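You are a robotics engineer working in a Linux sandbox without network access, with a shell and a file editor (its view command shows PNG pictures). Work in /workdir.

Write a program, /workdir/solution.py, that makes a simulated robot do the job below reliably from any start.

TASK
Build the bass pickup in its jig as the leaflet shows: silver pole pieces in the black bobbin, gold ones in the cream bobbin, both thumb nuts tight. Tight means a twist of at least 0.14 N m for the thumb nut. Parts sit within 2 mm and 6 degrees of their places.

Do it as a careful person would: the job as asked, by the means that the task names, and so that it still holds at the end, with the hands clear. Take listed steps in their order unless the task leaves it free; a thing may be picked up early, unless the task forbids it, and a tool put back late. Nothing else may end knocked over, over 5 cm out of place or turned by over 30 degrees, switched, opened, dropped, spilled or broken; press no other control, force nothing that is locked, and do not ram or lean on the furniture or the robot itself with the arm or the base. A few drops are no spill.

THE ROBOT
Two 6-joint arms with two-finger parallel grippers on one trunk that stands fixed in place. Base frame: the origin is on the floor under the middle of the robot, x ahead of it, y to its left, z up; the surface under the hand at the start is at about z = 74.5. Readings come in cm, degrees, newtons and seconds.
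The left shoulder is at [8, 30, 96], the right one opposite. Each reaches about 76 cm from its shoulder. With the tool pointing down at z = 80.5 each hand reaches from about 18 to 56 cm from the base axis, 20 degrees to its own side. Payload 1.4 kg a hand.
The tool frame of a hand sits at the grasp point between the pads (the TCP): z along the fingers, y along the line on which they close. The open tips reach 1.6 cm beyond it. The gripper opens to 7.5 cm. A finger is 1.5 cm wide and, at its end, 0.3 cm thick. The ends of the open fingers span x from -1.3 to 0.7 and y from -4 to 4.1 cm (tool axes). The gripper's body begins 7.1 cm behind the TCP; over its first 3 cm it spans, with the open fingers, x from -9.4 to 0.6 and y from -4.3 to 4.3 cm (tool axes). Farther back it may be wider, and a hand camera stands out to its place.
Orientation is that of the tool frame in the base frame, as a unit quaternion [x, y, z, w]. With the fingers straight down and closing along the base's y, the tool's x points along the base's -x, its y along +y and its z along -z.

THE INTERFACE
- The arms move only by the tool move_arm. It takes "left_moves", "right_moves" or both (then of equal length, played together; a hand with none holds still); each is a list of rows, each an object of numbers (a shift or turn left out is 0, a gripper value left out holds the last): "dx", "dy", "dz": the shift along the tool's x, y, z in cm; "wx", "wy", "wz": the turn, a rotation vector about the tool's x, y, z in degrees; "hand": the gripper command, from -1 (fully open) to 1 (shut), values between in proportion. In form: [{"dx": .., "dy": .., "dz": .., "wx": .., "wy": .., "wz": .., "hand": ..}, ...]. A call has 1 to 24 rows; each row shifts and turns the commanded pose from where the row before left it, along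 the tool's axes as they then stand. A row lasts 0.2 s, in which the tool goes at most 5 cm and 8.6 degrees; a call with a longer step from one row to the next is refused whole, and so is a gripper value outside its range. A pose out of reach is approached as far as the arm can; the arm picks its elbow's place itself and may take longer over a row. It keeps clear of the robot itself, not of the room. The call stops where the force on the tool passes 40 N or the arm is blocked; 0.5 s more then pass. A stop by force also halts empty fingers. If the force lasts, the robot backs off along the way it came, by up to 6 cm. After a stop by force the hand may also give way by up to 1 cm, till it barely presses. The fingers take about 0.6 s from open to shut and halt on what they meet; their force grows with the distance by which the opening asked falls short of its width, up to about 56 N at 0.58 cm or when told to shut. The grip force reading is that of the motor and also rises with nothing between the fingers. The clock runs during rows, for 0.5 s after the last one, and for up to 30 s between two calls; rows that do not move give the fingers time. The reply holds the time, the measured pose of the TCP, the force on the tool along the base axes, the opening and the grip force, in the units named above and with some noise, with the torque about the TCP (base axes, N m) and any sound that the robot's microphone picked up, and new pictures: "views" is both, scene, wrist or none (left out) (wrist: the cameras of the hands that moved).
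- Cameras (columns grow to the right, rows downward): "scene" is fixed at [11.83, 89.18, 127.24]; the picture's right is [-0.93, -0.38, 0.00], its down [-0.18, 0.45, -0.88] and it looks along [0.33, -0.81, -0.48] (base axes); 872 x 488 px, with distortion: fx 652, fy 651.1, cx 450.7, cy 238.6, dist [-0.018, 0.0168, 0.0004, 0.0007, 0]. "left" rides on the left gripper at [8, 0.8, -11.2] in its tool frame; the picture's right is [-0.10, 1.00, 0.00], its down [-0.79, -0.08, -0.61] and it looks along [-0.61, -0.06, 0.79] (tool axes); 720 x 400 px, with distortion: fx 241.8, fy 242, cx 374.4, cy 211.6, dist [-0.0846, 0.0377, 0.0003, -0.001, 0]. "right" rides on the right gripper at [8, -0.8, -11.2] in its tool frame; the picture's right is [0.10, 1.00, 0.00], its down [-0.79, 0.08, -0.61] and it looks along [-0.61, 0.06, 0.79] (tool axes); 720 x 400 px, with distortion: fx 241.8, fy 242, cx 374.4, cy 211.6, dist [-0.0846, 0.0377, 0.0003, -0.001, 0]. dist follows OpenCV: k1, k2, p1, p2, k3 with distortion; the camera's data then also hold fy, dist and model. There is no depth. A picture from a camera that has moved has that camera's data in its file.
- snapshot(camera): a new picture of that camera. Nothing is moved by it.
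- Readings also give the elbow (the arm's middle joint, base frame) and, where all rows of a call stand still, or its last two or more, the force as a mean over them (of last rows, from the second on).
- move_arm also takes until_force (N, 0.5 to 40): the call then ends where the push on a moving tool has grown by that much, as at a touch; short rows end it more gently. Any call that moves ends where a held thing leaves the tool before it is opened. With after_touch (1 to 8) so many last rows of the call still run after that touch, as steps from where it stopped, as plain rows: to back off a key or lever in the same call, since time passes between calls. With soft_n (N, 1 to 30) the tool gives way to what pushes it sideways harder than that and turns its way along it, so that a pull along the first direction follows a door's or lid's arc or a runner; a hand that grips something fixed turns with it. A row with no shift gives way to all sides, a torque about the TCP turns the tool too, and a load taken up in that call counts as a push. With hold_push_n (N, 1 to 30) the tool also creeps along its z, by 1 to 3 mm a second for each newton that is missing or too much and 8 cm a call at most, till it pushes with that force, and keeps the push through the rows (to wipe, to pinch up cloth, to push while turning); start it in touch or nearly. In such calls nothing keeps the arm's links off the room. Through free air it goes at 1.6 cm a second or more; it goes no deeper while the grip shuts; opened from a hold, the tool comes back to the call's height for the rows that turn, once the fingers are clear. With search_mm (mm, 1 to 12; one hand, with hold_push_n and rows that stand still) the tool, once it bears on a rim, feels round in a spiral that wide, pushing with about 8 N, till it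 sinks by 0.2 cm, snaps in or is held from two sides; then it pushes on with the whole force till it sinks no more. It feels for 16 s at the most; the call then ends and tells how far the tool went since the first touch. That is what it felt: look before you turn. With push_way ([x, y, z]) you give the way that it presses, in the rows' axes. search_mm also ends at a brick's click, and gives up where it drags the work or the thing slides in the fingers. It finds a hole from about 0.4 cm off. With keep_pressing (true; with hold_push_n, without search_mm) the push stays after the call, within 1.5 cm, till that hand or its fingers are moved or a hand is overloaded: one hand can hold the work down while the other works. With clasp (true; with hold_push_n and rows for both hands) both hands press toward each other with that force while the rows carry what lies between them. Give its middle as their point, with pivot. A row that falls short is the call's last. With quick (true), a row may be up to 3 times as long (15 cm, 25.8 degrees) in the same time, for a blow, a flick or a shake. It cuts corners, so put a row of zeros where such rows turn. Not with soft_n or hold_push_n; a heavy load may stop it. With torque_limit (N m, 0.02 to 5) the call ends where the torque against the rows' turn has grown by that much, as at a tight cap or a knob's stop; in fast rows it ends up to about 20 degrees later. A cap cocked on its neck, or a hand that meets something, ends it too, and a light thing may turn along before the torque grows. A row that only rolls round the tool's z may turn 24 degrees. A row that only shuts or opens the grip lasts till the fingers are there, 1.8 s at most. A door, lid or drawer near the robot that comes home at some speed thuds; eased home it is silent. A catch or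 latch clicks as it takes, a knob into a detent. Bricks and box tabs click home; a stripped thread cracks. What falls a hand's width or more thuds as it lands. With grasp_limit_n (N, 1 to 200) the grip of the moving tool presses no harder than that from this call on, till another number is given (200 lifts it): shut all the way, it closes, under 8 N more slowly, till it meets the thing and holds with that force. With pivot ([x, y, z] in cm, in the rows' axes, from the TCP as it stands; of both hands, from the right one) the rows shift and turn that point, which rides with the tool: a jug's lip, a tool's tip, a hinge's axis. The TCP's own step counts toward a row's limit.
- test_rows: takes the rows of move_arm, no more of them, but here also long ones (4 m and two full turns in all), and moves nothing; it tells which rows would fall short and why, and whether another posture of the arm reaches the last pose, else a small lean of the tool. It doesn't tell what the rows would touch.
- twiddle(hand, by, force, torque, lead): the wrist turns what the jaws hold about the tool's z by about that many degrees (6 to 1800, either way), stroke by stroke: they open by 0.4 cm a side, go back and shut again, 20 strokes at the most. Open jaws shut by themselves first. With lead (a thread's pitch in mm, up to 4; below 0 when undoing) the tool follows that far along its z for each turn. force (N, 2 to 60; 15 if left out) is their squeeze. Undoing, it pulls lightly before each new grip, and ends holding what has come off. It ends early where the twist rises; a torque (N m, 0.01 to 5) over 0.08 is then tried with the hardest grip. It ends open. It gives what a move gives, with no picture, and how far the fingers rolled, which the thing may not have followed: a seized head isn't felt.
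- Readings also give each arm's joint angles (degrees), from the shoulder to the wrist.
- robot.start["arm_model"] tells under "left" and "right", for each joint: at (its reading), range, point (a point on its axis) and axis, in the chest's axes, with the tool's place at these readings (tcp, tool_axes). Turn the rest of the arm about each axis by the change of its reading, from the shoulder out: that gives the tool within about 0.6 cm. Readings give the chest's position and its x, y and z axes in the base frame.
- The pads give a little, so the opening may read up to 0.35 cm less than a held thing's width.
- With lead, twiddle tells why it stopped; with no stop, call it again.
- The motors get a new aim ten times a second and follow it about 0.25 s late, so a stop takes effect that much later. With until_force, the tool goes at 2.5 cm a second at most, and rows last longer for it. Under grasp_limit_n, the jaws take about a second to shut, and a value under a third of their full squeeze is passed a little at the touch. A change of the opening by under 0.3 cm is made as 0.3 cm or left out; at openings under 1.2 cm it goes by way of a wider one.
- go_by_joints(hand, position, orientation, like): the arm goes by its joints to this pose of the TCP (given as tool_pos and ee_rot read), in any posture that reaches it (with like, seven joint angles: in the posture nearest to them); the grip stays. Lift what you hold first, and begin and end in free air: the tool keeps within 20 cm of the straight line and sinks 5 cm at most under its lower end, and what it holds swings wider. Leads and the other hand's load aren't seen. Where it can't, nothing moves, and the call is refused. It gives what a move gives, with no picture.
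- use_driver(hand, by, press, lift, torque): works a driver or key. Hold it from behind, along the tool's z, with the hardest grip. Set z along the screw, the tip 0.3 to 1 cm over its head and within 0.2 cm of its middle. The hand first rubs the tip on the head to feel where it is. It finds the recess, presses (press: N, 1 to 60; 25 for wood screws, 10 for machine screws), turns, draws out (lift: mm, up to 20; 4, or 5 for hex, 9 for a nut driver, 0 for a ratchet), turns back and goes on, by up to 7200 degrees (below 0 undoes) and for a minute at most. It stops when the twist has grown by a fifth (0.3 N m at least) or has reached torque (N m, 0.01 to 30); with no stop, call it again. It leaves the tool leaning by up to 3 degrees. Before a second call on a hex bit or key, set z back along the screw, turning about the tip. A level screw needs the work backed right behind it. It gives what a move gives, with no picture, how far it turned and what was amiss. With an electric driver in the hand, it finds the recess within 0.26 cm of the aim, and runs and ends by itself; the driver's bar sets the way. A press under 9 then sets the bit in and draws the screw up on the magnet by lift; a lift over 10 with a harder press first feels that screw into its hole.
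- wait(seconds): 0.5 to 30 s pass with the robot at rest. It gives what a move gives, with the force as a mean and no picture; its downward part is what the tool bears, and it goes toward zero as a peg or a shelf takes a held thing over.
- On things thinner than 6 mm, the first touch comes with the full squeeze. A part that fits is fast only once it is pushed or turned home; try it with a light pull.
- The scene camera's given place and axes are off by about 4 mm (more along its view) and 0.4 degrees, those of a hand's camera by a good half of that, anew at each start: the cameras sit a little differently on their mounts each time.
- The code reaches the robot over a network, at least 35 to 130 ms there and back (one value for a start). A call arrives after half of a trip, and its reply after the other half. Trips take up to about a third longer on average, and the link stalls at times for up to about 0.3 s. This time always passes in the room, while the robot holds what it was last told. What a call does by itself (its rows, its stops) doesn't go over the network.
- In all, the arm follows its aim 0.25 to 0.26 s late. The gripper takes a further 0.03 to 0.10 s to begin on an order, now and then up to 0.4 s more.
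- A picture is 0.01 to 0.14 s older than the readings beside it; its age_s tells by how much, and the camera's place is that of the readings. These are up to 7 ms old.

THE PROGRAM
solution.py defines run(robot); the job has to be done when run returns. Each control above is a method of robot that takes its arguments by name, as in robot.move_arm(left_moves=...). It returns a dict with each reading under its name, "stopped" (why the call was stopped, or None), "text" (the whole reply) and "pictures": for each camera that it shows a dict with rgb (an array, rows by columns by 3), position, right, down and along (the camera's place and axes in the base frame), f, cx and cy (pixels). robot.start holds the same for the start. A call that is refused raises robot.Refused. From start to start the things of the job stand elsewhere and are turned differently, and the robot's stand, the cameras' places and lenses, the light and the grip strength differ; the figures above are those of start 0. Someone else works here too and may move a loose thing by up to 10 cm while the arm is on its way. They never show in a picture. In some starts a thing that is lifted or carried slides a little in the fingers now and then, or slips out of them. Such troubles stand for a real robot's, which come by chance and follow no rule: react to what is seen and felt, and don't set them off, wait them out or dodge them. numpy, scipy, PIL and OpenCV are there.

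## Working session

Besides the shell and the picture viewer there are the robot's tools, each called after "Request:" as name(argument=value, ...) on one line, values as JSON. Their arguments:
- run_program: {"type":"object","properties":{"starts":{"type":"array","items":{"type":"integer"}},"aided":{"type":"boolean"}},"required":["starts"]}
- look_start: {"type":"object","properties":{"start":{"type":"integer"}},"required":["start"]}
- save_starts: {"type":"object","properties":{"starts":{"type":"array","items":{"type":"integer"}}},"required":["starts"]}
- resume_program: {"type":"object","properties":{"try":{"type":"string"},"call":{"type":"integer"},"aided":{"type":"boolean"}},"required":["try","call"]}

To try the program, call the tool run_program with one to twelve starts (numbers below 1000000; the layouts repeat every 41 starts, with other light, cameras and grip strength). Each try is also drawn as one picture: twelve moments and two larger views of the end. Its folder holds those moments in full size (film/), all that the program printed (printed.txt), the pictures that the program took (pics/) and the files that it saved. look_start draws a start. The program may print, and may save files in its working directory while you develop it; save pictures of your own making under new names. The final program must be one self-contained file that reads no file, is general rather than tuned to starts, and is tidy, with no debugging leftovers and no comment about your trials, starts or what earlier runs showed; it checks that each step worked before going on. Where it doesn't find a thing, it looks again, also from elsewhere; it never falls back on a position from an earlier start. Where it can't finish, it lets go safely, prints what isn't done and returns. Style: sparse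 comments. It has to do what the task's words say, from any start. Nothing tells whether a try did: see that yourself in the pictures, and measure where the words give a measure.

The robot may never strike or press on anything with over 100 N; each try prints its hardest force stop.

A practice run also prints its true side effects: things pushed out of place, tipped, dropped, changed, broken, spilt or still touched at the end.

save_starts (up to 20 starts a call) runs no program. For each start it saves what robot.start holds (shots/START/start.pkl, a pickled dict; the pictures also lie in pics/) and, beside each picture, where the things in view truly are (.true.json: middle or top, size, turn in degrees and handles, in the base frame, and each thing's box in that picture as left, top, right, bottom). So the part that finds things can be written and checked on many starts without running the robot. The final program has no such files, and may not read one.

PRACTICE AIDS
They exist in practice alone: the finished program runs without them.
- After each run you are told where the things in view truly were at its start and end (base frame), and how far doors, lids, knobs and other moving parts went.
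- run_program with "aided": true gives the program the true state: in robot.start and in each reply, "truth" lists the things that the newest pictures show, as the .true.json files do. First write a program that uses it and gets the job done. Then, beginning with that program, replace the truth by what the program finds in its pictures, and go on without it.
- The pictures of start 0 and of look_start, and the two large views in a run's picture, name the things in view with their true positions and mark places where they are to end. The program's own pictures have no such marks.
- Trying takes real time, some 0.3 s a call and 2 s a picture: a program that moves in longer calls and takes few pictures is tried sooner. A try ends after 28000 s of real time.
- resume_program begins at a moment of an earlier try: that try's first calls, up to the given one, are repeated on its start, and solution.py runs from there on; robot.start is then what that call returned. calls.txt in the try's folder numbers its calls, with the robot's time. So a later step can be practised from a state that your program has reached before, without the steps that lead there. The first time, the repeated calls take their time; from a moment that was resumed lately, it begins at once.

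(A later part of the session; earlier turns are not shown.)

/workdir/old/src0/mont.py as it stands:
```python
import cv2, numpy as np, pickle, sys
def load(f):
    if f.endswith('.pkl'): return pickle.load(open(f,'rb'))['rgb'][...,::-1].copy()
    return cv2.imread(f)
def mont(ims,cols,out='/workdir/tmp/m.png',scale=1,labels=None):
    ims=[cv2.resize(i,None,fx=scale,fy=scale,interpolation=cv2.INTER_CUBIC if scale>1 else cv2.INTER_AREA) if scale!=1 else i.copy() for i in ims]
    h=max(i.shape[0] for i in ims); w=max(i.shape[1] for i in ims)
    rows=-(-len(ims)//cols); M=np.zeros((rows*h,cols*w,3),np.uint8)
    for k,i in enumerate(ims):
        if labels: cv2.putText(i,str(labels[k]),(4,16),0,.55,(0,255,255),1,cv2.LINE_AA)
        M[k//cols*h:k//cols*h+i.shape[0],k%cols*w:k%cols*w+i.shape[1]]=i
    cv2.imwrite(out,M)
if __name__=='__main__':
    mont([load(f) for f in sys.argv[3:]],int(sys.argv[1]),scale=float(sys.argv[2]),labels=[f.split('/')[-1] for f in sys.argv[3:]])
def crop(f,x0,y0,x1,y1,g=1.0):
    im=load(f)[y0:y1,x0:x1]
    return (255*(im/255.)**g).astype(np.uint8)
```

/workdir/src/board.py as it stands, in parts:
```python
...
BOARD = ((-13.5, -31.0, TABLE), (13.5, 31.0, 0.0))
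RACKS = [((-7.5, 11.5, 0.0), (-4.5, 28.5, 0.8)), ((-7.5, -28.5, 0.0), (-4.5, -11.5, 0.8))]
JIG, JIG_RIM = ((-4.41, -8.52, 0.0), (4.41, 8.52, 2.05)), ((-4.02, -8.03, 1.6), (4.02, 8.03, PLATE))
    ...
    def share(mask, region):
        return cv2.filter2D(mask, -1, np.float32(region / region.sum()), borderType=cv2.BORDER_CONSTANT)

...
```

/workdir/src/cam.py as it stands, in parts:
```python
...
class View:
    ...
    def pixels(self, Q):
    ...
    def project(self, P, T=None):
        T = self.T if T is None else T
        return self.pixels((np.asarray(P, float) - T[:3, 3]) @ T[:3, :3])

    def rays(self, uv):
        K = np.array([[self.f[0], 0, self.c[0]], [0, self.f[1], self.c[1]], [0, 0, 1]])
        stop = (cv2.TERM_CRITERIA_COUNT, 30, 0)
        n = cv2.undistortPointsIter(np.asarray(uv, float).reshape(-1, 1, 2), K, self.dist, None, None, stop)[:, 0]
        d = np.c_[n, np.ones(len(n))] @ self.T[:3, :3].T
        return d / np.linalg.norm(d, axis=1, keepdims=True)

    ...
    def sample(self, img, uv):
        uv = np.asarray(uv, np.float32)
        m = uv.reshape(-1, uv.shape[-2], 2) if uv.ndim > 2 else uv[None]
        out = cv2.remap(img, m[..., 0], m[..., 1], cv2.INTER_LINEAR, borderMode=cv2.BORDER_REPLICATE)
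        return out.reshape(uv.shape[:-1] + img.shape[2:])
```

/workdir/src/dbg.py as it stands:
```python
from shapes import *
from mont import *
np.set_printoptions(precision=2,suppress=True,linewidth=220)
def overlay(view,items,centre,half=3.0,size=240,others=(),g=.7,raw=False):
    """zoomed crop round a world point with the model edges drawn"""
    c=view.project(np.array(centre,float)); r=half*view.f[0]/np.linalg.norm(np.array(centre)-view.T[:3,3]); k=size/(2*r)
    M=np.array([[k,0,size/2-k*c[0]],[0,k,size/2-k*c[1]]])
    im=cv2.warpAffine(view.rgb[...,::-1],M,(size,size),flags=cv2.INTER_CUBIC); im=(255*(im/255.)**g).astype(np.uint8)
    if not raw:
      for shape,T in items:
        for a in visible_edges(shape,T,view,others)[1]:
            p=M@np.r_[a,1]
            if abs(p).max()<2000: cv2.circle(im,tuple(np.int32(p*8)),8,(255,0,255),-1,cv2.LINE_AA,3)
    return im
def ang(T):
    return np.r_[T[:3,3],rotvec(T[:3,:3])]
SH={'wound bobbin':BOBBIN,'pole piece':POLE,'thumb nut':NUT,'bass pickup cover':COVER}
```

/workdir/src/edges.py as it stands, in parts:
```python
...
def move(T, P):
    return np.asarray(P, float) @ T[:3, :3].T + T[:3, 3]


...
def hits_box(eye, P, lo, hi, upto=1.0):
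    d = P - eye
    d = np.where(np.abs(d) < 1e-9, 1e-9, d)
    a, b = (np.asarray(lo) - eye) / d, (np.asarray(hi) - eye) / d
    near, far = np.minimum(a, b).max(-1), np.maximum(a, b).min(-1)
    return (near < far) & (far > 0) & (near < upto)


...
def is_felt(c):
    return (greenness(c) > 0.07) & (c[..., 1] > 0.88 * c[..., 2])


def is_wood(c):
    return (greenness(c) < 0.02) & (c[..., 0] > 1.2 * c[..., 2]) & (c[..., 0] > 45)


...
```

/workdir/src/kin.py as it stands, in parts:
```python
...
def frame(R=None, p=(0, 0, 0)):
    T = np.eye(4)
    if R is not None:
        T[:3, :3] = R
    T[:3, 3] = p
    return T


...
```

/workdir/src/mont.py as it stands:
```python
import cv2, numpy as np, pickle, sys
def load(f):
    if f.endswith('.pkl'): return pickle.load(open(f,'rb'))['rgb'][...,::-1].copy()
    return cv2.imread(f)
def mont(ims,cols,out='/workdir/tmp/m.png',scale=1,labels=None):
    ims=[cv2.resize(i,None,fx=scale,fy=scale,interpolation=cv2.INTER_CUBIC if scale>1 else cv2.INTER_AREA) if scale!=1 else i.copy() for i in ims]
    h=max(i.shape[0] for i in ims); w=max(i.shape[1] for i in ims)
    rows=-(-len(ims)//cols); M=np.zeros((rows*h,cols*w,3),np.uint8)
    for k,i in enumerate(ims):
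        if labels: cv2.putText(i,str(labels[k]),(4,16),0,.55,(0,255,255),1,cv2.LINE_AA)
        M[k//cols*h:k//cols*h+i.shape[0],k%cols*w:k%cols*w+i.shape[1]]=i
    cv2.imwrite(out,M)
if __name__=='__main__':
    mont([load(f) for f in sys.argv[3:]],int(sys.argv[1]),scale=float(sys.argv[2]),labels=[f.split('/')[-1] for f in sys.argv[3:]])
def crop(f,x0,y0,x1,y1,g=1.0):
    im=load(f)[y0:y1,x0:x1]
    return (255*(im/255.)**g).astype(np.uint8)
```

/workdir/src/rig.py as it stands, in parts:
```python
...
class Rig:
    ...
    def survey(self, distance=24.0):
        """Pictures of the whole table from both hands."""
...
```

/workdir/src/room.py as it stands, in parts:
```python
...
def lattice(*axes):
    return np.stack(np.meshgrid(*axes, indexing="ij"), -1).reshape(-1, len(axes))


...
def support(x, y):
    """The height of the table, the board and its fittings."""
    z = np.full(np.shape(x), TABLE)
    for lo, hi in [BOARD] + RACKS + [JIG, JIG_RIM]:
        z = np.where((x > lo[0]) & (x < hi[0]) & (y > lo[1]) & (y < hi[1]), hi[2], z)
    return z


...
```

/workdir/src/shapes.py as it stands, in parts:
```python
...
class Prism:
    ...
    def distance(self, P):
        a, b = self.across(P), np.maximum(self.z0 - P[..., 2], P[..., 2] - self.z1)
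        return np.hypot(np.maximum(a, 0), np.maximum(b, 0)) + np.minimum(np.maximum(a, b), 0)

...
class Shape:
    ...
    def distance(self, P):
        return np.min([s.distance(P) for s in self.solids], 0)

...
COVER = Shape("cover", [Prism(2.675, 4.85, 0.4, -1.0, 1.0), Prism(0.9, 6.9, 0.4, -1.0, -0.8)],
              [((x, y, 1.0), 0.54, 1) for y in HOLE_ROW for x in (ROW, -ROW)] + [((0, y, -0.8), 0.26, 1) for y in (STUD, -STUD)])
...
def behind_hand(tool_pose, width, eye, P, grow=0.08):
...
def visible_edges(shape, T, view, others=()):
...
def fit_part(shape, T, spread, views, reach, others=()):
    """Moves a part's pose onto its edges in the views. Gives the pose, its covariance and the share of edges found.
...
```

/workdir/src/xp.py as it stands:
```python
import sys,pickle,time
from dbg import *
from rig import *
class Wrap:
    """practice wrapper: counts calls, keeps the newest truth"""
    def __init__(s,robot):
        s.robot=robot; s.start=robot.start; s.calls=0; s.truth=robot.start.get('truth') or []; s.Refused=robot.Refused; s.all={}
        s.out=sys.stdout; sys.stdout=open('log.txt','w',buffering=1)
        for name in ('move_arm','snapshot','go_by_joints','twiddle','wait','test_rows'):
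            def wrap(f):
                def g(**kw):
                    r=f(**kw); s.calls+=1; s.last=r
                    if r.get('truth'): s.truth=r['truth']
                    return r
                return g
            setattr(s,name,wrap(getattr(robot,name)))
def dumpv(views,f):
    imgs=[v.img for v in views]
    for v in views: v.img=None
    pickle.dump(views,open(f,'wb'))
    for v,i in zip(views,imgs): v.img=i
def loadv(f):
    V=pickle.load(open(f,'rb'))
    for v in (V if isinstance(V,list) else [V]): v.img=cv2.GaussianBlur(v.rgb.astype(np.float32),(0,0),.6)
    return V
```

View /workdir/tmp/m.png

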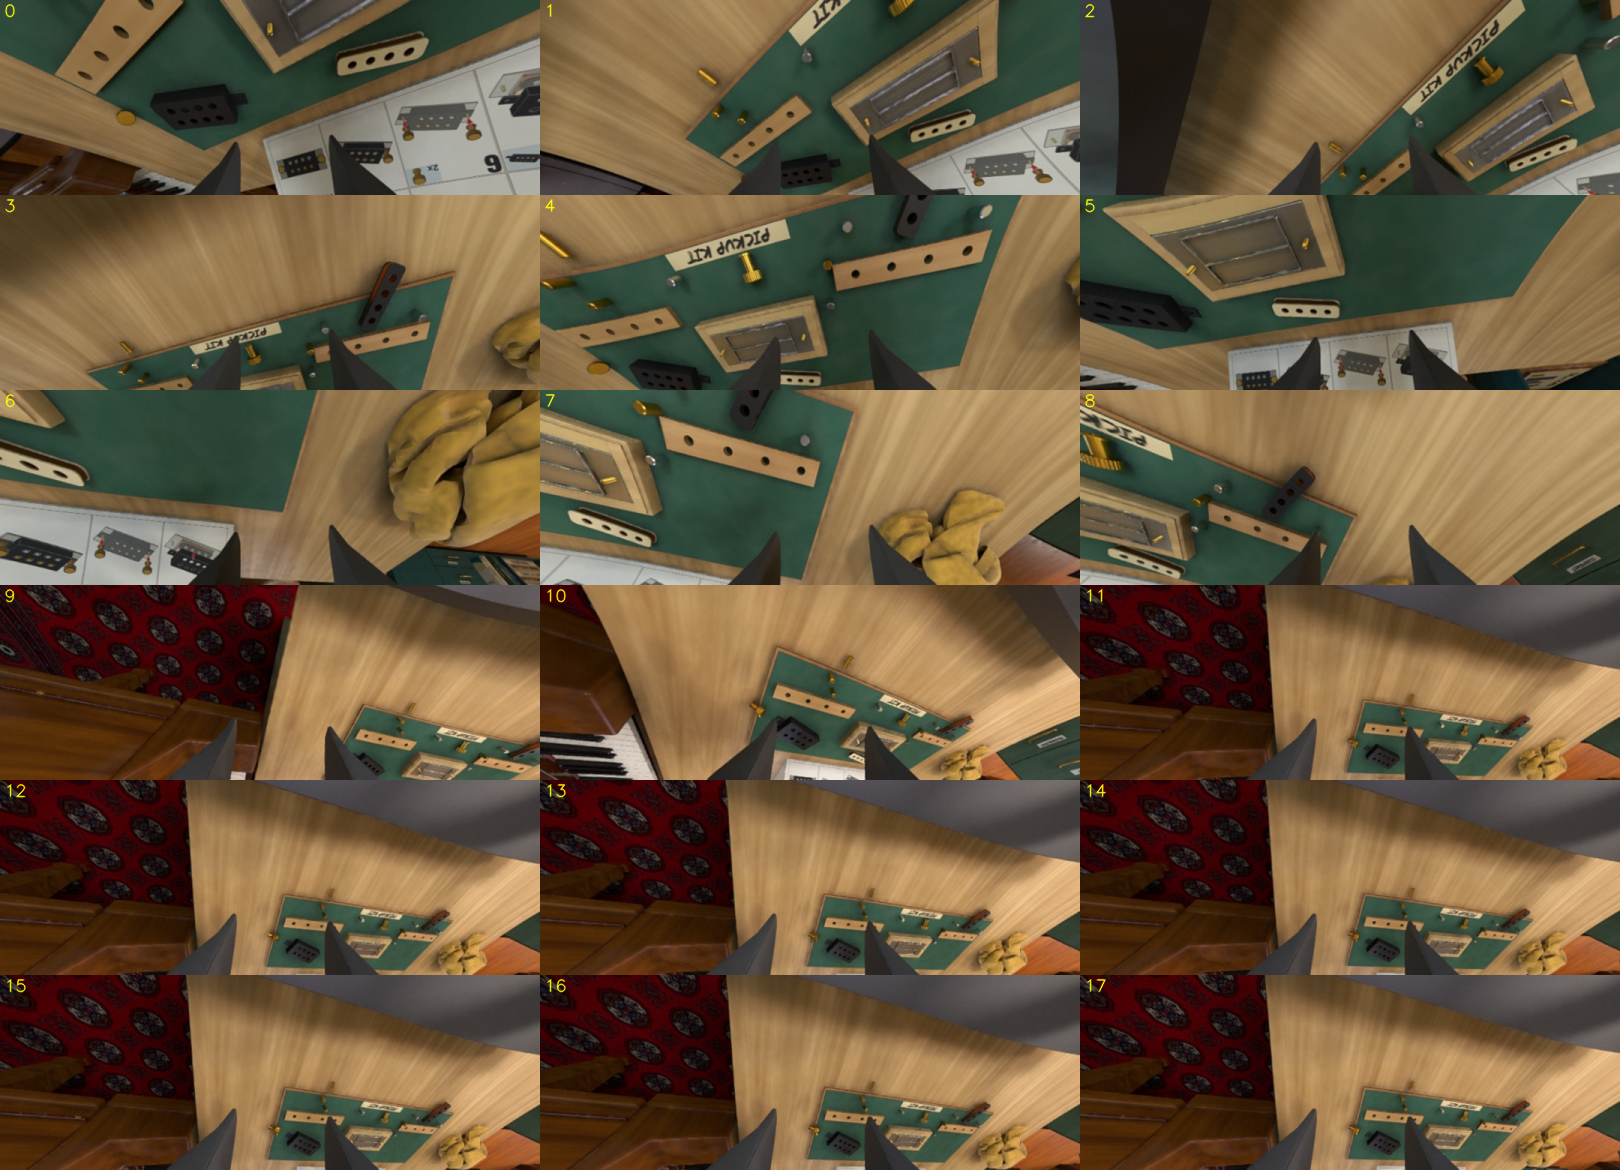

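```bash
cd /workdir; cut -c1-260 runs/026_start8/calls.txt | sed -n 18,34p; cat runs/026_start8/log.txt | tail -10; ls runs/026_start8
```

```text
18 18.8 s snapshot
19 20.2 s move_arm
20 20.3 s snapshot
21 22.3 s move_arm
22 22.4 s snapshot
23 24.0 s move_arm
24 24.8 s move_arm
25 25.8 s move_arm
26 25.8 s snapshot
27 26.7 s move_arm
28 28.7 s move_arm
29 28.8 s snapshot
30 30.3 s move_arm
31 30.3 s snapshot
32 31.2 s move_arm
33 31.3 s snapshot
34 32.1 s move_arm
left 308 [-0.54 -0.04  0.01  0.37 -1.22 -0.12] [ 30.69  18.12 107.3   51.48   1.4   -0.8 ]
right 597 [-0.15  0.04 -0.14  0.05 -1.1  -0.25] [-12.98   7.92  85.8   87.28  -0.48  19.7 ]
right 513 [-0.98 -0.39  0.03  4.72  1.17 -0.94] [ 27.02   3.21 105.9   55.09   7.81  -9.2 ]
right 520 [-0.17  0.27  0.05 -1.15 -0.87 -0.32] [ 9.78 -6.41 96.79 87.1   8.69 -4.1 ]
right 517 [ 0.   -0.03  0.07  0.13  0.03 -0.09] [ 9.55 -6.62 96.77 87.2   8.66 -3.99]
right 518 [-0.03 -0.03 -0.03  0.03 -0.02 -0.09] [ 9.39 -6.84 96.77 87.33  8.7  -4.  ]
right 522 [ 0.02 -0.    0.03  0.07  0.07 -0.12] [ 9.34 -7.09 96.8  87.29  8.65 -3.99]
right 542 [-0.05  0.02 -0.04  0.16  0.   -0.08] [ 9.21 -7.47 96.8  87.27  8.71 -4.  ]
right 547 [ 0.01 -0.    0.06  0.06  0.07 -0.05] [ 9.11 -7.79 96.93 87.31  8.7  -4.  ]
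right 545 [ 0.04 -0.01 -0.01  0.05  0.1   0.  ] [ 8.8  -7.91 97.01 87.33  9.   -4.  ]
calls.txt
film
film.png
log.txt
pics
printed.txt
solution.py
survey.pkl
```

```bash
cd /workdir; cat > src/detect.py <<'E'
from room import *


def ray_image(view):
    u, v = np.meshgrid(np.arange(-4.5, view.w + 8, 8), np.arange(-4.5, view.h + 8, 8))
    d = np.float32(view.rays(np.stack([u, v], -1))).reshape(*u.shape, 3)
    return cv2.resize(d, None, fx=8, fy=8, interpolation=cv2.INTER_LINEAR)[8:8 + view.h, 8:8 + view.w]


def grown(mask, pixels):
    return cv2.dilate(np.uint8(mask), cv2.getStructuringElement(cv2.MORPH_ELLIPSE, (2 * pixels + 1,) * 2)) > 0


def local_median(view, mask, size):
    """The median colour of the masked pixels round each pixel; the others are set to a checker that leaves it unchanged."""
    small, mask = view.img[1::3, 1::3], mask[1::3, 1::3]
    checker = 255 * (np.indices(mask.shape).sum(0) % 2)
    out = cv2.medianBlur(np.uint8(np.where(mask[..., None], small, checker[..., None])), size)
    out[cv2.blur(np.float32(mask), (size, size)) < 0.06] = np.median(small[mask], 0) if mask.any() else 0
    return cv2.resize(np.float32(out), (view.w, view.h))


def foreground(view):
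    """How surely each pixel shows a loose thing, and whether that can be told there."""
    d, eye = ray_image(view), np.float32(view.T[:3, 3])
    table, felt, rack = (eye + d * ((z - eye[2]) / np.minimum(d[..., 2:], -0.05)) for z in (TABLE, 0.0, RACKS[0][1][2]))
    x, y = felt[..., 0], np.abs(felt[..., 1])
    on_board, on_rack = hits_box(eye, table, *BOARD, 2), hits_box(eye, table, *RACKS[0], 2) | hits_box(eye, table, *RACKS[1], 2)
    on_felt = (np.abs(x) < 13.09) & (y < 30.58) & ~on_rack
    label = (x > -13.05) & (x < -11.15) & (y < 7.55)
    holes = (np.hypot(rack[..., 0] + 6, (np.abs(rack[..., 1]) - 11.9) % 4.2 - 2.1) < 0.55) & on_rack
    hand = np.zeros(d.shape[:2], bool)
    for tool_pose, width in view.hands:
        hidden = behind_hand(tool_pose, width, eye, table[1::3, 1::3].reshape(-1, 3)).reshape(table[1::3, 1::3].shape[:2])
        hand |= grown(cv2.resize(np.uint8(hidden), (view.w, view.h), interpolation=cv2.INTER_NEAREST), 3)
    unknown = grown(label | holes | hits_box(eye, table, *JIG, 2) | hits_box(eye, table, *JIG_RIM, 2), 2) | hand | (d[..., 2] > -0.2)
    unknown |= (table[..., 0] > 19.5) & (np.abs(table[..., 1]) < 33) | (np.abs(table[..., :2]) > (42, 50)).any(-1)
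    here, odd = np.log(view.img + 10), np.full(d.shape[:2], 99.0, np.float32)
    wood = is_wood(view.img)
    for mask, plain, slack in ((~on_board, wood, 1.0), (on_felt, is_felt(view.img), 1.0), (on_rack, wood, 1.3),
                               (on_board & ~on_felt & ~on_rack, wood, 2.0)):
        change = here - np.log(local_median(view, mask & plain & ~unknown, 31) + 10)
        light = change.mean(-1)
        measure = np.sqrt((np.maximum(light, 0) / 0.3) ** 2 + (np.minimum(light, 0) / 0.65) ** 2
                          + ((change[..., 0] - change[..., 1]) / 0.16) ** 2 + ((change[..., 2] - change[..., 1]) / 0.2) ** 2) / slack
        odd = np.where(grown(mask, 1), np.minimum(odd, measure), odd)
    return np.float32(odd ** 4 / (1 + odd ** 4)), ~unknown
E
cat > tmp/a.py <<'E'
import sys; sys.path.insert(0,'/workdir/src')
from xp import *
from detect import *
ims=[]
for s,k in ((8,3),(25,8),(25,1),(1,13),(35,16),(40,4),(21,7),(29,11)):
    V=loadv(f'runs/026_start{s}/survey.pkl'); v=V[k]; t=time.time()
    f,ok=foreground(v); print(time.time()-t)
    g=np.stack([f*255]*3,-1); g[~ok]=(90,0,0)
    ims+=[v.rgb[:210,:,::-1].copy(),np.uint8(g[:210])]
mont(ims,2)
E
python3 tmp/a.py
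```

```text
0.3462200164794922
0.2815868854522705
0.3546578884124756
0.37864089012145996
0.24766278266906738
0.28908681869506836
0.2816011905670166
0.33698153495788574
```

View /workdir/tmp/m.png

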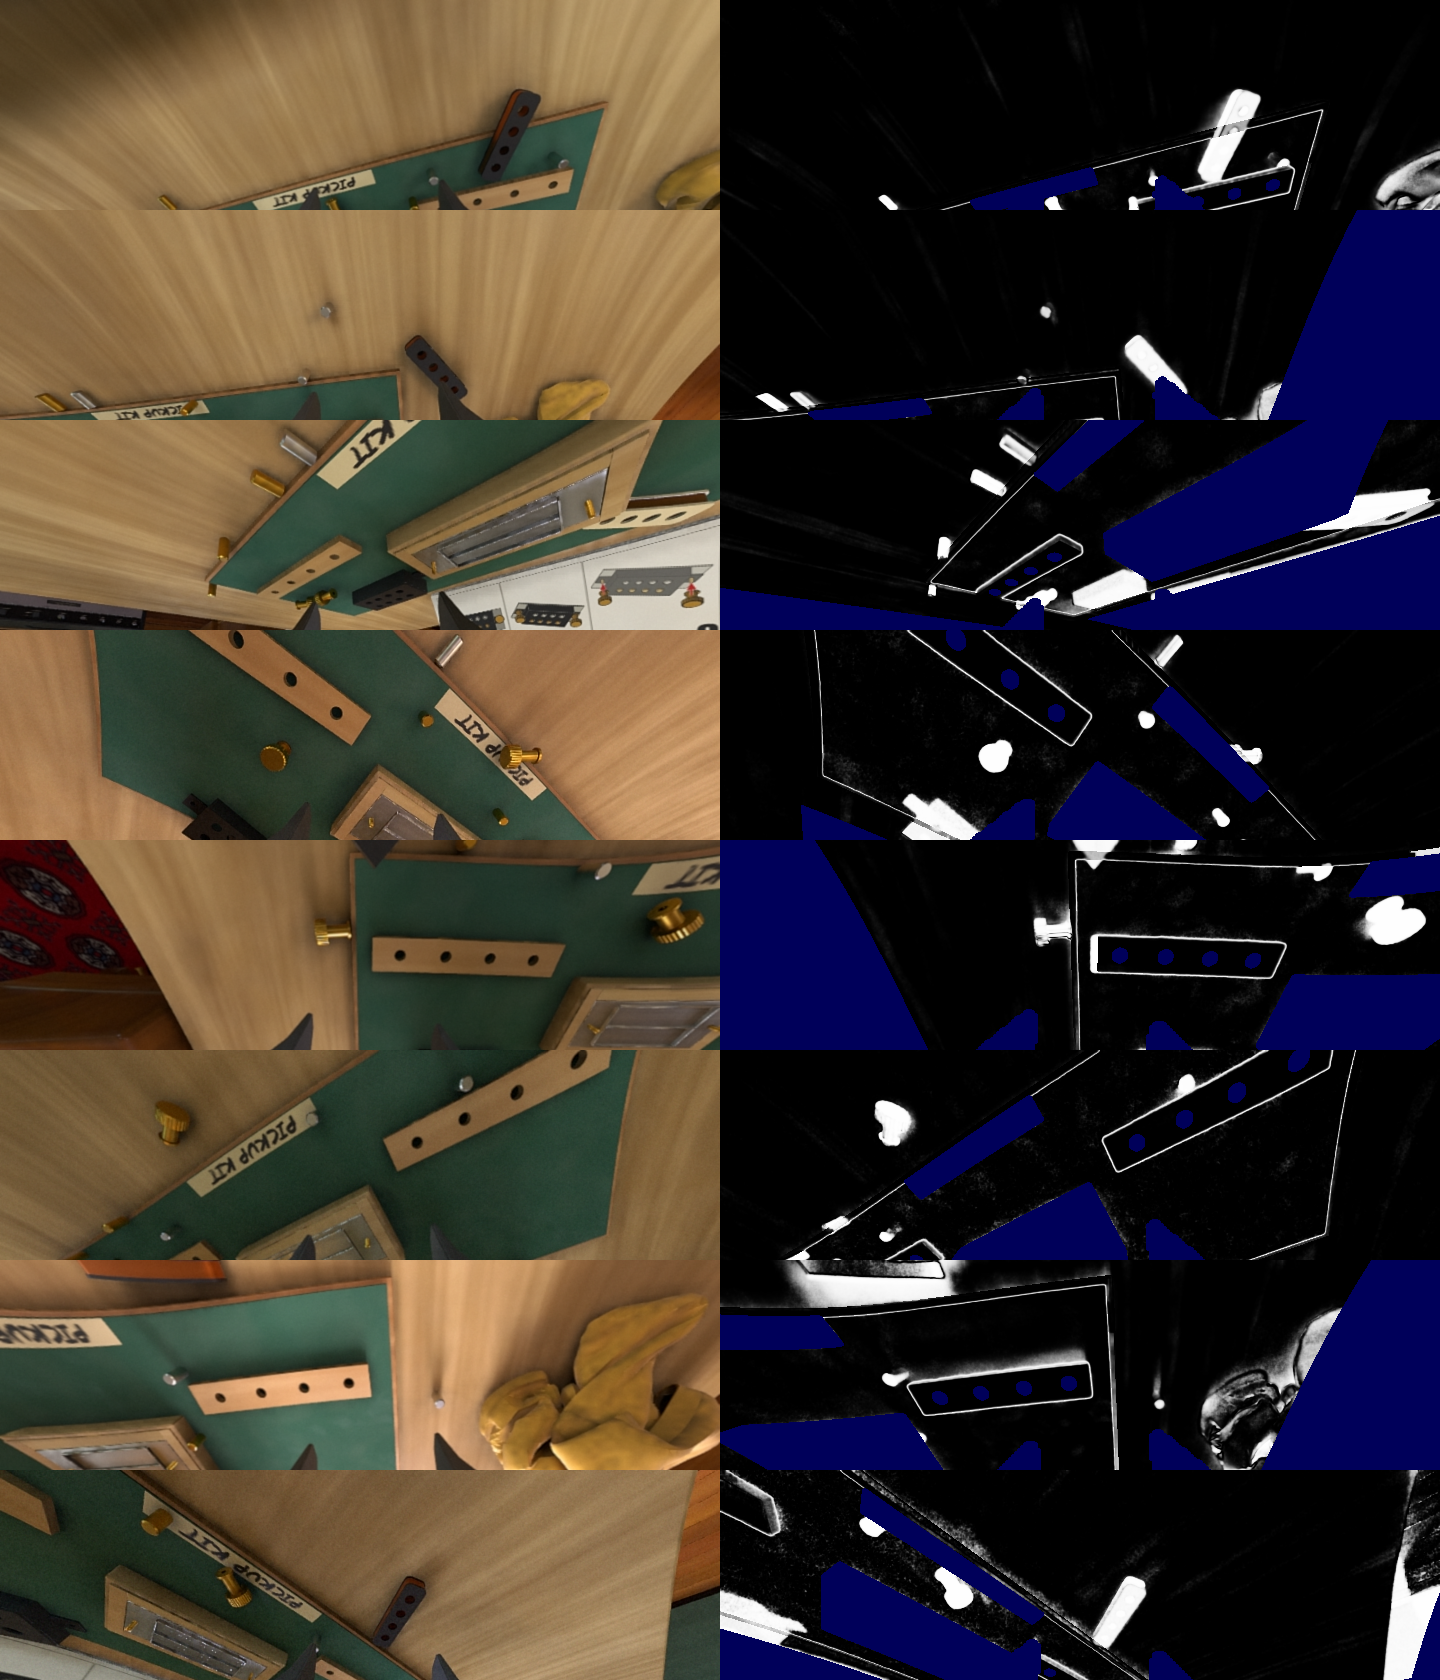

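```bash
cd /workdir; python3 - <<'E'
import re
s=open('src/detect.py').read()
s=s.replace("    return np.float32(odd ** 4 / (1 + odd ** 4)), ~unknown\n","""    return cv2.morphologyEx(odd ** 4 / (1 + odd ** 4), cv2.MORPH_OPEN, np.ones((3, 3))), ~unknown
""")
s+='''

def occupancy(views, P):
    """The share of the views in which each point falls on a loose thing, and how well it is seen."""
    total, weight = np.zeros(P.shape[:-1], np.float32), np.zeros(P.shape[:-1], np.float32)
    for view in views:
        if not hasattr(view, "loose"):
            loose, known = foreground(view)
            view.loose = cv2.copyMakeBorder(np.float32(np.dstack([loose * known, known]))[1:-1, 1:-1], 1, 1, 1, 1, cv2.BORDER_CONSTANT)
        away = P - np.float32(view.T[:3, 3])
        seen = view.sample(view.loose, view.pixels(away @ np.float32(view.T[:3, :3])))
        near = np.minimum(625 / (away ** 2).sum(-1), 1)
        total += near * seen[..., 0]
        weight += near * seen[..., 1]
    return total / (weight + 0.1), weight
'''
open('src/detect.py','w').write(s)
E
cat > tmp/a.py <<'E'
import sys; sys.path.insert(0,'/workdir/src')
from xp import *
from detect import *
ims=[]
x,y=np.meshgrid(np.arange(20,-28,-.15),np.arange(45,-45,-.15),indexing='ij')
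for s in (40,21,25):
    V=loadv(f'runs/026_start{s}/survey.pkl'); t=time.time()
    for h in (.5,2.1):
        P=np.float32(np.stack([x,y,support(x,y)+h],-1))
        o,w=occupancy(V,P); g=np.stack([o*255]*3,-1); g[w<.5,0]=120; ims.append(np.uint8(g))
    print(time.time()-t)
mont(ims,2,scale=1.3)
E
python3 tmp/a.py
```

```text
5.910665035247803
5.926572322845459
6.651187419891357
```

View /workdir/tmp/m.png

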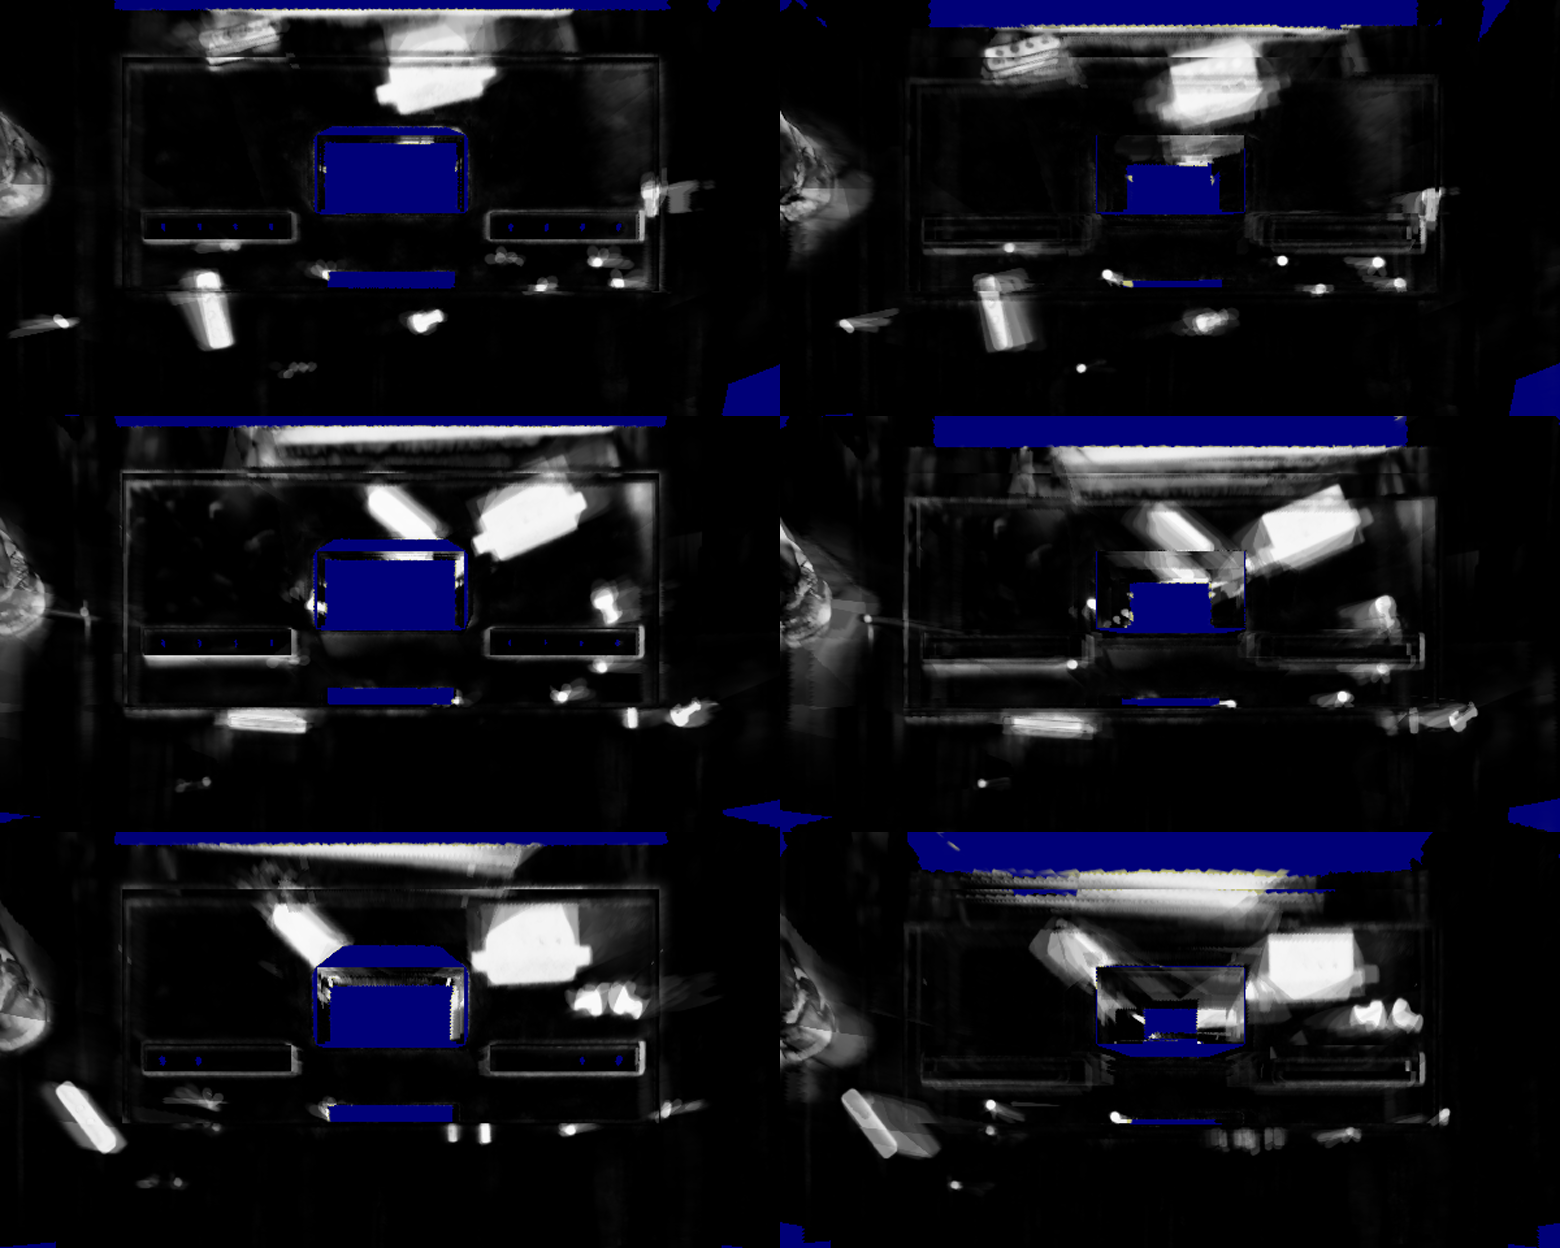

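```bash
cd /workdir; cat > tmp/a.py <<'E'
import sys; sys.path.insert(0,'/workdir/src')
from xp import *
from detect import *
ims=[]
for s in (40,35,10):
  V=loadv(f'runs/026_start{s}/survey.pkl'); row=[]
  for sg in (1,-1):
    x,y=np.meshgrid(np.arange(-3.5,-8.5,-.03),sg*20+np.arange(11,-11,-.03),indexing='ij')
    P=np.float32(np.stack([x,y,0*x+.8],-1)); c=np.array([-6,sg*20,.8])
    vs=[v for v in V if (v.project(c)>20).all() and v.project(c)[1]<170 and v.project(c)[0]<700]
    v=min(vs,key=lambda v:np.linalg.norm(v.T[:2,3]-c[:2]))
    im=np.uint8(v.sample(v.img,v.project(P)))[...,::-1].copy()
    for yy in (11.5,28.5,14,18.2,22.4,26.6):
        u=int(round((sg*20+11-sg*yy)/.03)); im[::4,u]=(255,0,255)
    for xx in (-4.5,-7.5): im[int(round((-3.5-xx)/.03)),::4]=(255,0,255)
    ims.append(im); print(v.T[:3,3])
mont(ims,2)
E
python3 tmp/a.py
```

```text
[-11.54  12.69  23.14]
[-14.07 -16.29  21.65]
[-15.85  25.77   6.26]
[-12.27 -29.13  23.24]
[-21.43  22.81   7.53]
[-11.94 -30.78  23.17]
```

View /workdir/tmp/m.png

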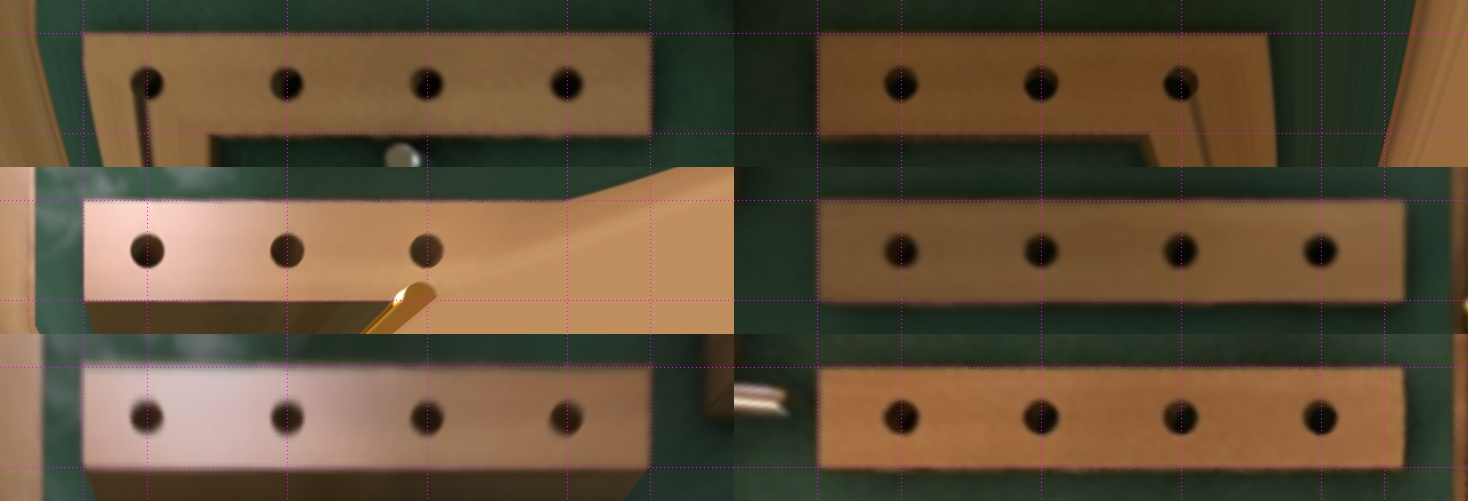

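```bash
cd /workdir; sed -i 's/((-7.5, -28.5, 0.0), (-4.5, -11.5, 0.8))/((-7.5, -29.1, 0.0), (-4.5, -11.5, 0.8))/' src/board.py
python3 - <<'E'
s=open('src/detect.py').read()
s=s[:s.index("def occupancy(")]
s=s.replace("(table[..., 0] > 19.5) & (np.abs(table[..., 1]) < 33)","(table[..., 0] > 20) & (np.abs(table[..., 1]) < 33)")
s+='''def silhouette(shape, T, view):
    mask = np.zeros((view.h, view.w), np.uint8)
    for solid in shape.solids:
        uv = view.project(move(T, solid.points))
        if (uv > -2000).all():
            cv2.fillConvexPoly(mask, cv2.convexHull(np.int32(np.round(uv * 8))), 1, shift=3)
    return mask > 0


class Volume:
    """For each cell over the table, the share of the views in which it falls on a loose thing."""

    LOW, CELL, COUNT = np.array([-36.0, -48.0, -0.75]), np.array([0.15, 0.15, 0.25]), np.array([380, 640, 18])

    def __init__(self, views):
        self.views, self.maps = views, []
        for view in views:
            loose, known = foreground(view)
            near = np.minimum((25 * ray_image(view)[..., 2] / view.T[2, 3]) ** 2, 1)
            self.maps.append(np.float32(np.dstack([loose * known * near, known * near])))
        self.share = None

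    def explain(self, shape, T):
        for view, loose in zip(self.views, self.maps):
            loose[grown(silhouette(shape, T, view), 2)] = 0

    def build(self):
        sums = np.zeros((self.COUNT[2], *self.COUNT[:2], 2), np.float32)
        for view, loose in zip(self.views, self.maps):
            K = np.array([[view.f[0], 0, view.c[0]], [0, view.f[1], view.c[1]], [0, 0, 1]])
            wide = K + [[0, 0, 40], [0, 0, 30], [0, 0, 0]]
            flat = cv2.remap(loose, *cv2.initUndistortRectifyMap(K, view.dist, None, wide, (view.w + 80, view.h + 60), cv2.CV_16SC2), cv2.INTER_LINEAR)
            for k, layer in enumerate(sums):
                grid = np.c_[[0, self.CELL[1], 0], [self.CELL[0], 0, 0], self.LOW + [0, 0, k * self.CELL[2]] - view.T[:3, 3]]
                layer += cv2.warpPerspective(flat, wide @ view.T[:3, :3].T @ grid, layer.shape[1::-1], flags=cv2.INTER_LINEAR | cv2.WARP_INVERSE_MAP)
        self.share = np.moveaxis(sums[..., 0] / (sums[..., 1] + 0.3), 0, 2)

    def at(self, P):
        cell = np.clip(np.rint((P - self.LOW) / self.CELL).astype(int), 0, self.COUNT - 1)
        return self.share[cell[..., 0], cell[..., 1], cell[..., 2]]

    def peaks(self, height, radius, count):
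        """Places where a thing of this size may lie."""
        P = self.LOW + lattice(*map(np.arange, self.COUNT[:2]), [0]).reshape(*self.COUNT[:2], 3) * self.CELL
        floor = support(P[..., 0], P[..., 1])
        P[..., 2] = floor + height
        layer = self.at(P) * (floor < 1) * (np.hypot(P[..., 0] - 1, P[..., 1] - 52) > 11)
        size = radius / self.CELL[0]
        blob = cv2.GaussianBlur(layer, (0, 0), 0.6 * size) - 0.8 * cv2.GaussianBlur(layer, (0, 0), 2 * size)
        top = (blob == cv2.dilate(blob, np.ones((int(3 * size) | 1,) * 2))) & (blob > 0.08)
        return P[top][np.argsort(-blob[top])[:count], :2]


def random_poses(shape, rest, x):
    """Poses at x, y, heading and tilt (two angles), each let down until it touches."""
    T = np.tile(np.eye(4), (len(x), 1, 1))
    turn = Rotation.from_rotvec(x[:, 2:3] * [0, 0, 1], True) * Rotation.from_rotvec(np.c_[x[:, 3:], 0 * x[:, 0]], True)
    T[:, :3, :3], T[:, :2, 3] = turn.as_matrix() @ rest, x[:, :2]
    P = placed(T, shape.points)
    T[:, 2, 3] = (support(P[..., 0], P[..., 1]) - P[..., 2]).max(1)
    return T


def placed(T, P):
    return P @ np.swapaxes(T[..., :3, :3], -1, -2) + T[..., None, :3, 3]


def search(volume, shape, rest, seed, tilt, rng):
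    """The pose near seed at which the shape is full and the space round it is empty."""
    P = (rng.random((6000, 3)) - 0.5) * (shape.size + 1.4)
    depth = shape.distance(P)
    inside, around = P[depth < -0.03][:100], P[(depth > 0.25) & (depth < 0.65)][:140]
    if shape is BOBBIN:
        inside = (rng.random((100, 3)) - 0.5) * shape.size * 0.9
        around = around[(np.abs(around) > shape.size / 2).any(1)]
    spread = np.array([0.3 * shape.radius, 0.3 * shape.radius, 40, tilt, tilt])
    x = np.r_[seed, 0, 0, 0] + rng.normal(size=(900, 5)) * spread * [1, 1, 10, 0.3, 0.3]
    for _ in range(9):
        T = random_poses(shape, rest, x)
        shell = placed(T, around)
        free = shell[..., 2] > support(shell[..., 0], shell[..., 1]) + 0.3
        score = volume.at(placed(T, inside)).mean(1) - (volume.at(shell) * free).sum(1) / (free.sum(1) + 1)
        score -= 0.01 * (np.hypot(x[:, 3], x[:, 4]) / max(tilt, 1)) ** 2
        best = np.argsort(-score)[:12]
        spread = spread * 0.7
        x = np.r_[x[best], x[np.repeat(best, 14)] + rng.normal(size=(168, 5)) * spread * [0.6, 0.6, 0.6, 1, 1]]
    return score[best[0]], T[best[0]]
'''
open('src/detect.py','w').write(s)
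E
cat > tmp/a.py <<'E'
import sys; sys.path.insert(0,'/workdir/src')
from xp import *
from detect import *
import json
def truth(s,V):
    t=json.load(open(f'/workdir/shots/{s}/pics/000_scene.true.json')) if 0 else None
    seen={}
    for v in V:
        for t in v.truth:
            if t['name'] in SH:
                c=np.array(t['centre']); k=[k for k in seen if k[0]==t['name'] and np.linalg.norm(np.array(k[1])-c)<.8]
                seen[k[0] if k else (t['name'],tuple(c))]=t
    return [(SH[t['name']],move(inv(V[0].board),t['centre']),t['tilt']) for t in seen.values()]
s=int(sys.argv[1]); V=loadv(f'runs/026_start{s}/survey.pkl'); TR=truth(s,V)
t=time.time(); vol=Volume(V); print(time.time()-t); vol.build(); print(time.time()-t)
rng=np.random.default_rng(0); I=np.eye(3); S=rot([0,90,0])
for shape,rests,n,keep in ((COVER,[(I,1.2,2.5,4)],3,1),(BOBBIN,[(I,.9,1.2,10),(S,1.2,1.2,5)],6,2),(NUT,[(S,1.1,.9,15),(I,2.3,.9,0)],5,2),(POLE,[(I,2.1,.45,0),(S,.5,.55,5)],14,8)):
    C=[]
    for rest,h,r,tilt in rests:
        for seed in vol.peaks(h,r,n):
            sc,T=search(vol,shape,rest,seed,tilt,rng); C.append((sc,T))
    C.sort(key=lambda c:-c[0]); got=[]
    for sc,T in C:
        if any(np.linalg.norm(T[:3,3]-G[:3,3])<.3 and abs(T[:3,2]@G[:3,2])>.9 for G in got): continue
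        got.append(T)
        vs=sorted(V,key=lambda v:np.linalg.norm(v.T[:3,3]-T[:3,3]))
        vs=[v for v in vs if len(visible_edges(shape,T,v)[0])>10][:6]
        T2,cov,sh=fit_part(shape,T,np.diag([5,5,8,.3,.3,.15])**2,vs,.45)
        c=min([x for x in TR if x[0] is shape],key=lambda x:np.linalg.norm(x[1]-T[:3,3]))
        ok=np.linalg.norm(c[1]-T[:3,3])<1.2
        print(shape.name,'%.2f share %.2f'%(sc,sh),T[:3,3],'tilt %.0f %.0f'%(np.degrees(np.arccos(T[2,2])),np.degrees(np.arccos(T2[2,2]))),*(('err',T[:3,3]-c[1],T2[:3,3]-c[1],c[2]) if ok else ()))
        if len(got)<=keep: vol.explain(shape,T2)
        if len(got)>keep+3: break
    vol.build()
print(time.time()-t)
E
python3 tmp/a.py 40
```

```text
7.13559889793396
9.274410009384155
cover 0.34 share 0.15 [17.66 12.51  0.23] tilt 3 5
cover 0.30 share 0.06 [-15.47  20.42   0.85] tilt 5 6
cover 0.29 share 0.10 [ 9.36 -3.06  1.56] tilt 5 6
bobbin 0.50 share 0.50 [-15.98  20.56   0.54] tilt 11 8 err [-0.5   0.28  0.24] [-0.32  0.14  0.03] 8
bobbin 0.48 share 0.14 [-14.53  20.82   0.64] tilt 12 12 err [0.95 0.53 0.34] [0.91 0.53 0.2 ] 8
bobbin 0.41 share 0.16 [-15.79  20.     0.9 ] tilt 95 92 err [-0.31 -0.29  0.6 ] [-0.33 -0.31  0.65] 8
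bobbin 0.39 share 0.15 [-17.58  20.01   0.42] tilt 89 92
bobbin 0.37 share 0.07 [ 9.73 -9.24  1.2 ] tilt 8 8
bobbin 0.36 share 0.09 [-17.2   -3.1    0.23] tilt 89 87
nut 0.63 share 0.37 [-16.97  -4.35   0.14] tilt 85 81 err [-0.53  0.17  0.04] [-0.44  0.19 -0.08] 80
nut 0.54 share 0.37 [ -3.19 -30.1    0.98] tilt 78 84 err [-0.49  0.04 -0.12] [-0.62  0.03 -0.04] 90
nut 0.43 share 0.12 [-11.79   7.09   1.5 ] tilt 0 1
nut 0.42 share 0.16 [18.11  4.09  0.12] tilt 82 87
nut 0.37 share 0.17 [ -2.9  -30.13   1.5 ] tilt nan 2 err [-0.2   0.01  0.4 ] [-0.35  0.05  0.54] 90
nut 0.36 share 0.17 [-16.96  -4.22   0.6 ] tilt 0 4 err [-0.52  0.3   0.5 ] [-0.48  0.4   0.41] 80
pole 0.69 share 0.47 [-10.18 -23.91   1.1 ] tilt 0 1 err [-0.55  0.08  0.  ] [-0.57  0.07 -0.08] 0
pole 0.68 share 0.45 [-12.61 -26.26   1.1 ] tilt 0 2 err [-0.58  0.23  0.  ] [-0.61  0.05 -0.09] 0
pole 0.66 share 0.50 [-13.18 -17.33   1.1 ] tilt 0 1 err [-0.4   0.07  0.  ] [-0.53  0.09 -0.11] 0
pole 0.65 share 0.60 [-17.25  37.73   0.2 ] tilt 0 3 err [-0.28  0.15  0.  ] [-0.24  0.19 -0.03] 0
pole 0.59 share 0.48 [-11.5    7.55   1.1 ] tilt 0 2 err [-0.29  0.34  0.  ] [-0.37  0.14 -0.15] 0
pole 0.57 share 0.29 [18.88  4.61 -0.41] tilt 92 92
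pole 0.56 share 0.30 [ 19.08 -19.73  -0.42] tilt 91 88
pole 0.52 share 0.25 [-17.08  38.01  -0.38] tilt 87 87 err [-0.1   0.44 -0.58] [-0.11  0.47 -0.49] 0
pole 0.52 share 0.23 [-12.59 -26.21   0.5 ] tilt 88 91 err [-0.57  0.28 -0.6 ] [-0.62 -0.01 -0.81] 0
pole 0.51 share 0.22 [ 18.85 -18.48  -0.33] tilt 84 79
pole 0.51 share 0.25 [ 18.83 -15.58  -0.37] tilt 94 95
pole 0.49 share 0.17 [9.25 1.11 0.51] tilt 92 91
21.039201974868774/workdir/tmp/a.py:31: RuntimeWarning: invalid value encountered in arccos
  print(shape.name,'%.2f share %.2f'%(sc,sh),T[:3,3],'tilt %.0f %.0f'%(np.degrees(np.arccos(T[2,2])),np.degrees(np.arccos(T2[2,2]))),*(('err',T[:3,3]-c[1],T2[:3,3]-c[1],c[2]) if ok else ()))
```

```bash
cd /workdir; python3 - <<'E'
s=open('src/detect.py').read()
s=s.replace("layer = self.at(P) * (floor < 1) * (np.hypot(P[..., 0] - 1, P[..., 1] - 52) > 11)","layer = self.at(P) * (floor < 1)")
s=s.replace("& (blob > 0.08)","& (blob > 0.08) & (P[..., 0] < 16.8)\n        top &= np.hypot(P[..., 0] - 1, P[..., 1] - 52) > 12")
open('src/detect.py','w').write(s)
E
cat >> src/dbg.py <<'E'
def true_board(items):
    b=[t for t in items if t['name']=='pickup kit board'][0]
    return frame(rot([0,0,b['yaw']+90]),(*b['centre'][:2],75.4))
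def truth_of(V):
    seen={}; B=true_board([t for v in V for t in v.truth])
    for v in V:
        for t in v.truth:
            if t['name'] in SH:
                c=np.array(t['centre']); k=[k for k in seen if k[0]==t['name'] and np.linalg.norm(np.array(k[1])-c)<.8]
                seen[k[0] if k else (t['name'],tuple(c))]=t
    return [(SH[t['name']],move(inv(B),t['centre']),t['tilt']) for t in seen.values()]
E
cat > tmp/a.py <<'E'
import sys; sys.path.insert(0,'/workdir/src')
from xp import *
from detect import *
s=int(sys.argv[1]); V=loadv(f'runs/026_start{s}/survey.pkl'); TR=truth_of(V)
t=time.time(); vol=Volume(V); vol.build()
rng=np.random.default_rng(0); I=np.eye(3); S=rot([0,90,0])
print(vol.peaks(1.2,2.5,5))
ims=[np.uint8(np.dstack([vol.share[::-1,::-1,k][:200,200:480]*255]*3)) for k in (1,4,6,8,10,11,12,14)]
mont(ims,4,scale=1.3,labels=[-.75+.25*k for k in (1,4,6,8,10,11,12,14)])
print([x for x in TR if x[0] is COVER])
for seed in vol.peaks(1.2,2.5,5):
    sc,T=search(vol,COVER,I,seed,4,rng); print(sc,ang(T))
sc,T=search(vol,COVER,I,(11,-5.2),4,rng); print(sc,ang(T))
E
python3 tmp/a.py 40
```

```text
[[  9.3   -2.55]
 [-16.35  20.25]
 [ 15.15  15.45]
 [ -3.15 -30.15]
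 [-16.95  -4.05]]
[(<shapes.Shape object at 0x7f9455ab8770>, array([11. , -5.2,  1. ]), 0)]
0.2907130139269895 [   9.36   -3.06    1.56   -4.57    5.16 -151.65]
0.30021435982604383 [-15.47  20.42   0.85   2.66  -4.03 -69.61]
0.33582347599196727 [17.66 12.51  0.23 -0.67  2.5  21.06]
0.1566980984877863 [ -4.77 -32.04   0.96   2.15  -2.5  103.96]
0.162503550776941 [-17.56  -2.88   0.15  -0.27  -0.54  11.  ]
0.309483765682479 [ 14.86  -7.94   0.92  -2.77   2.98 -65.16]
```

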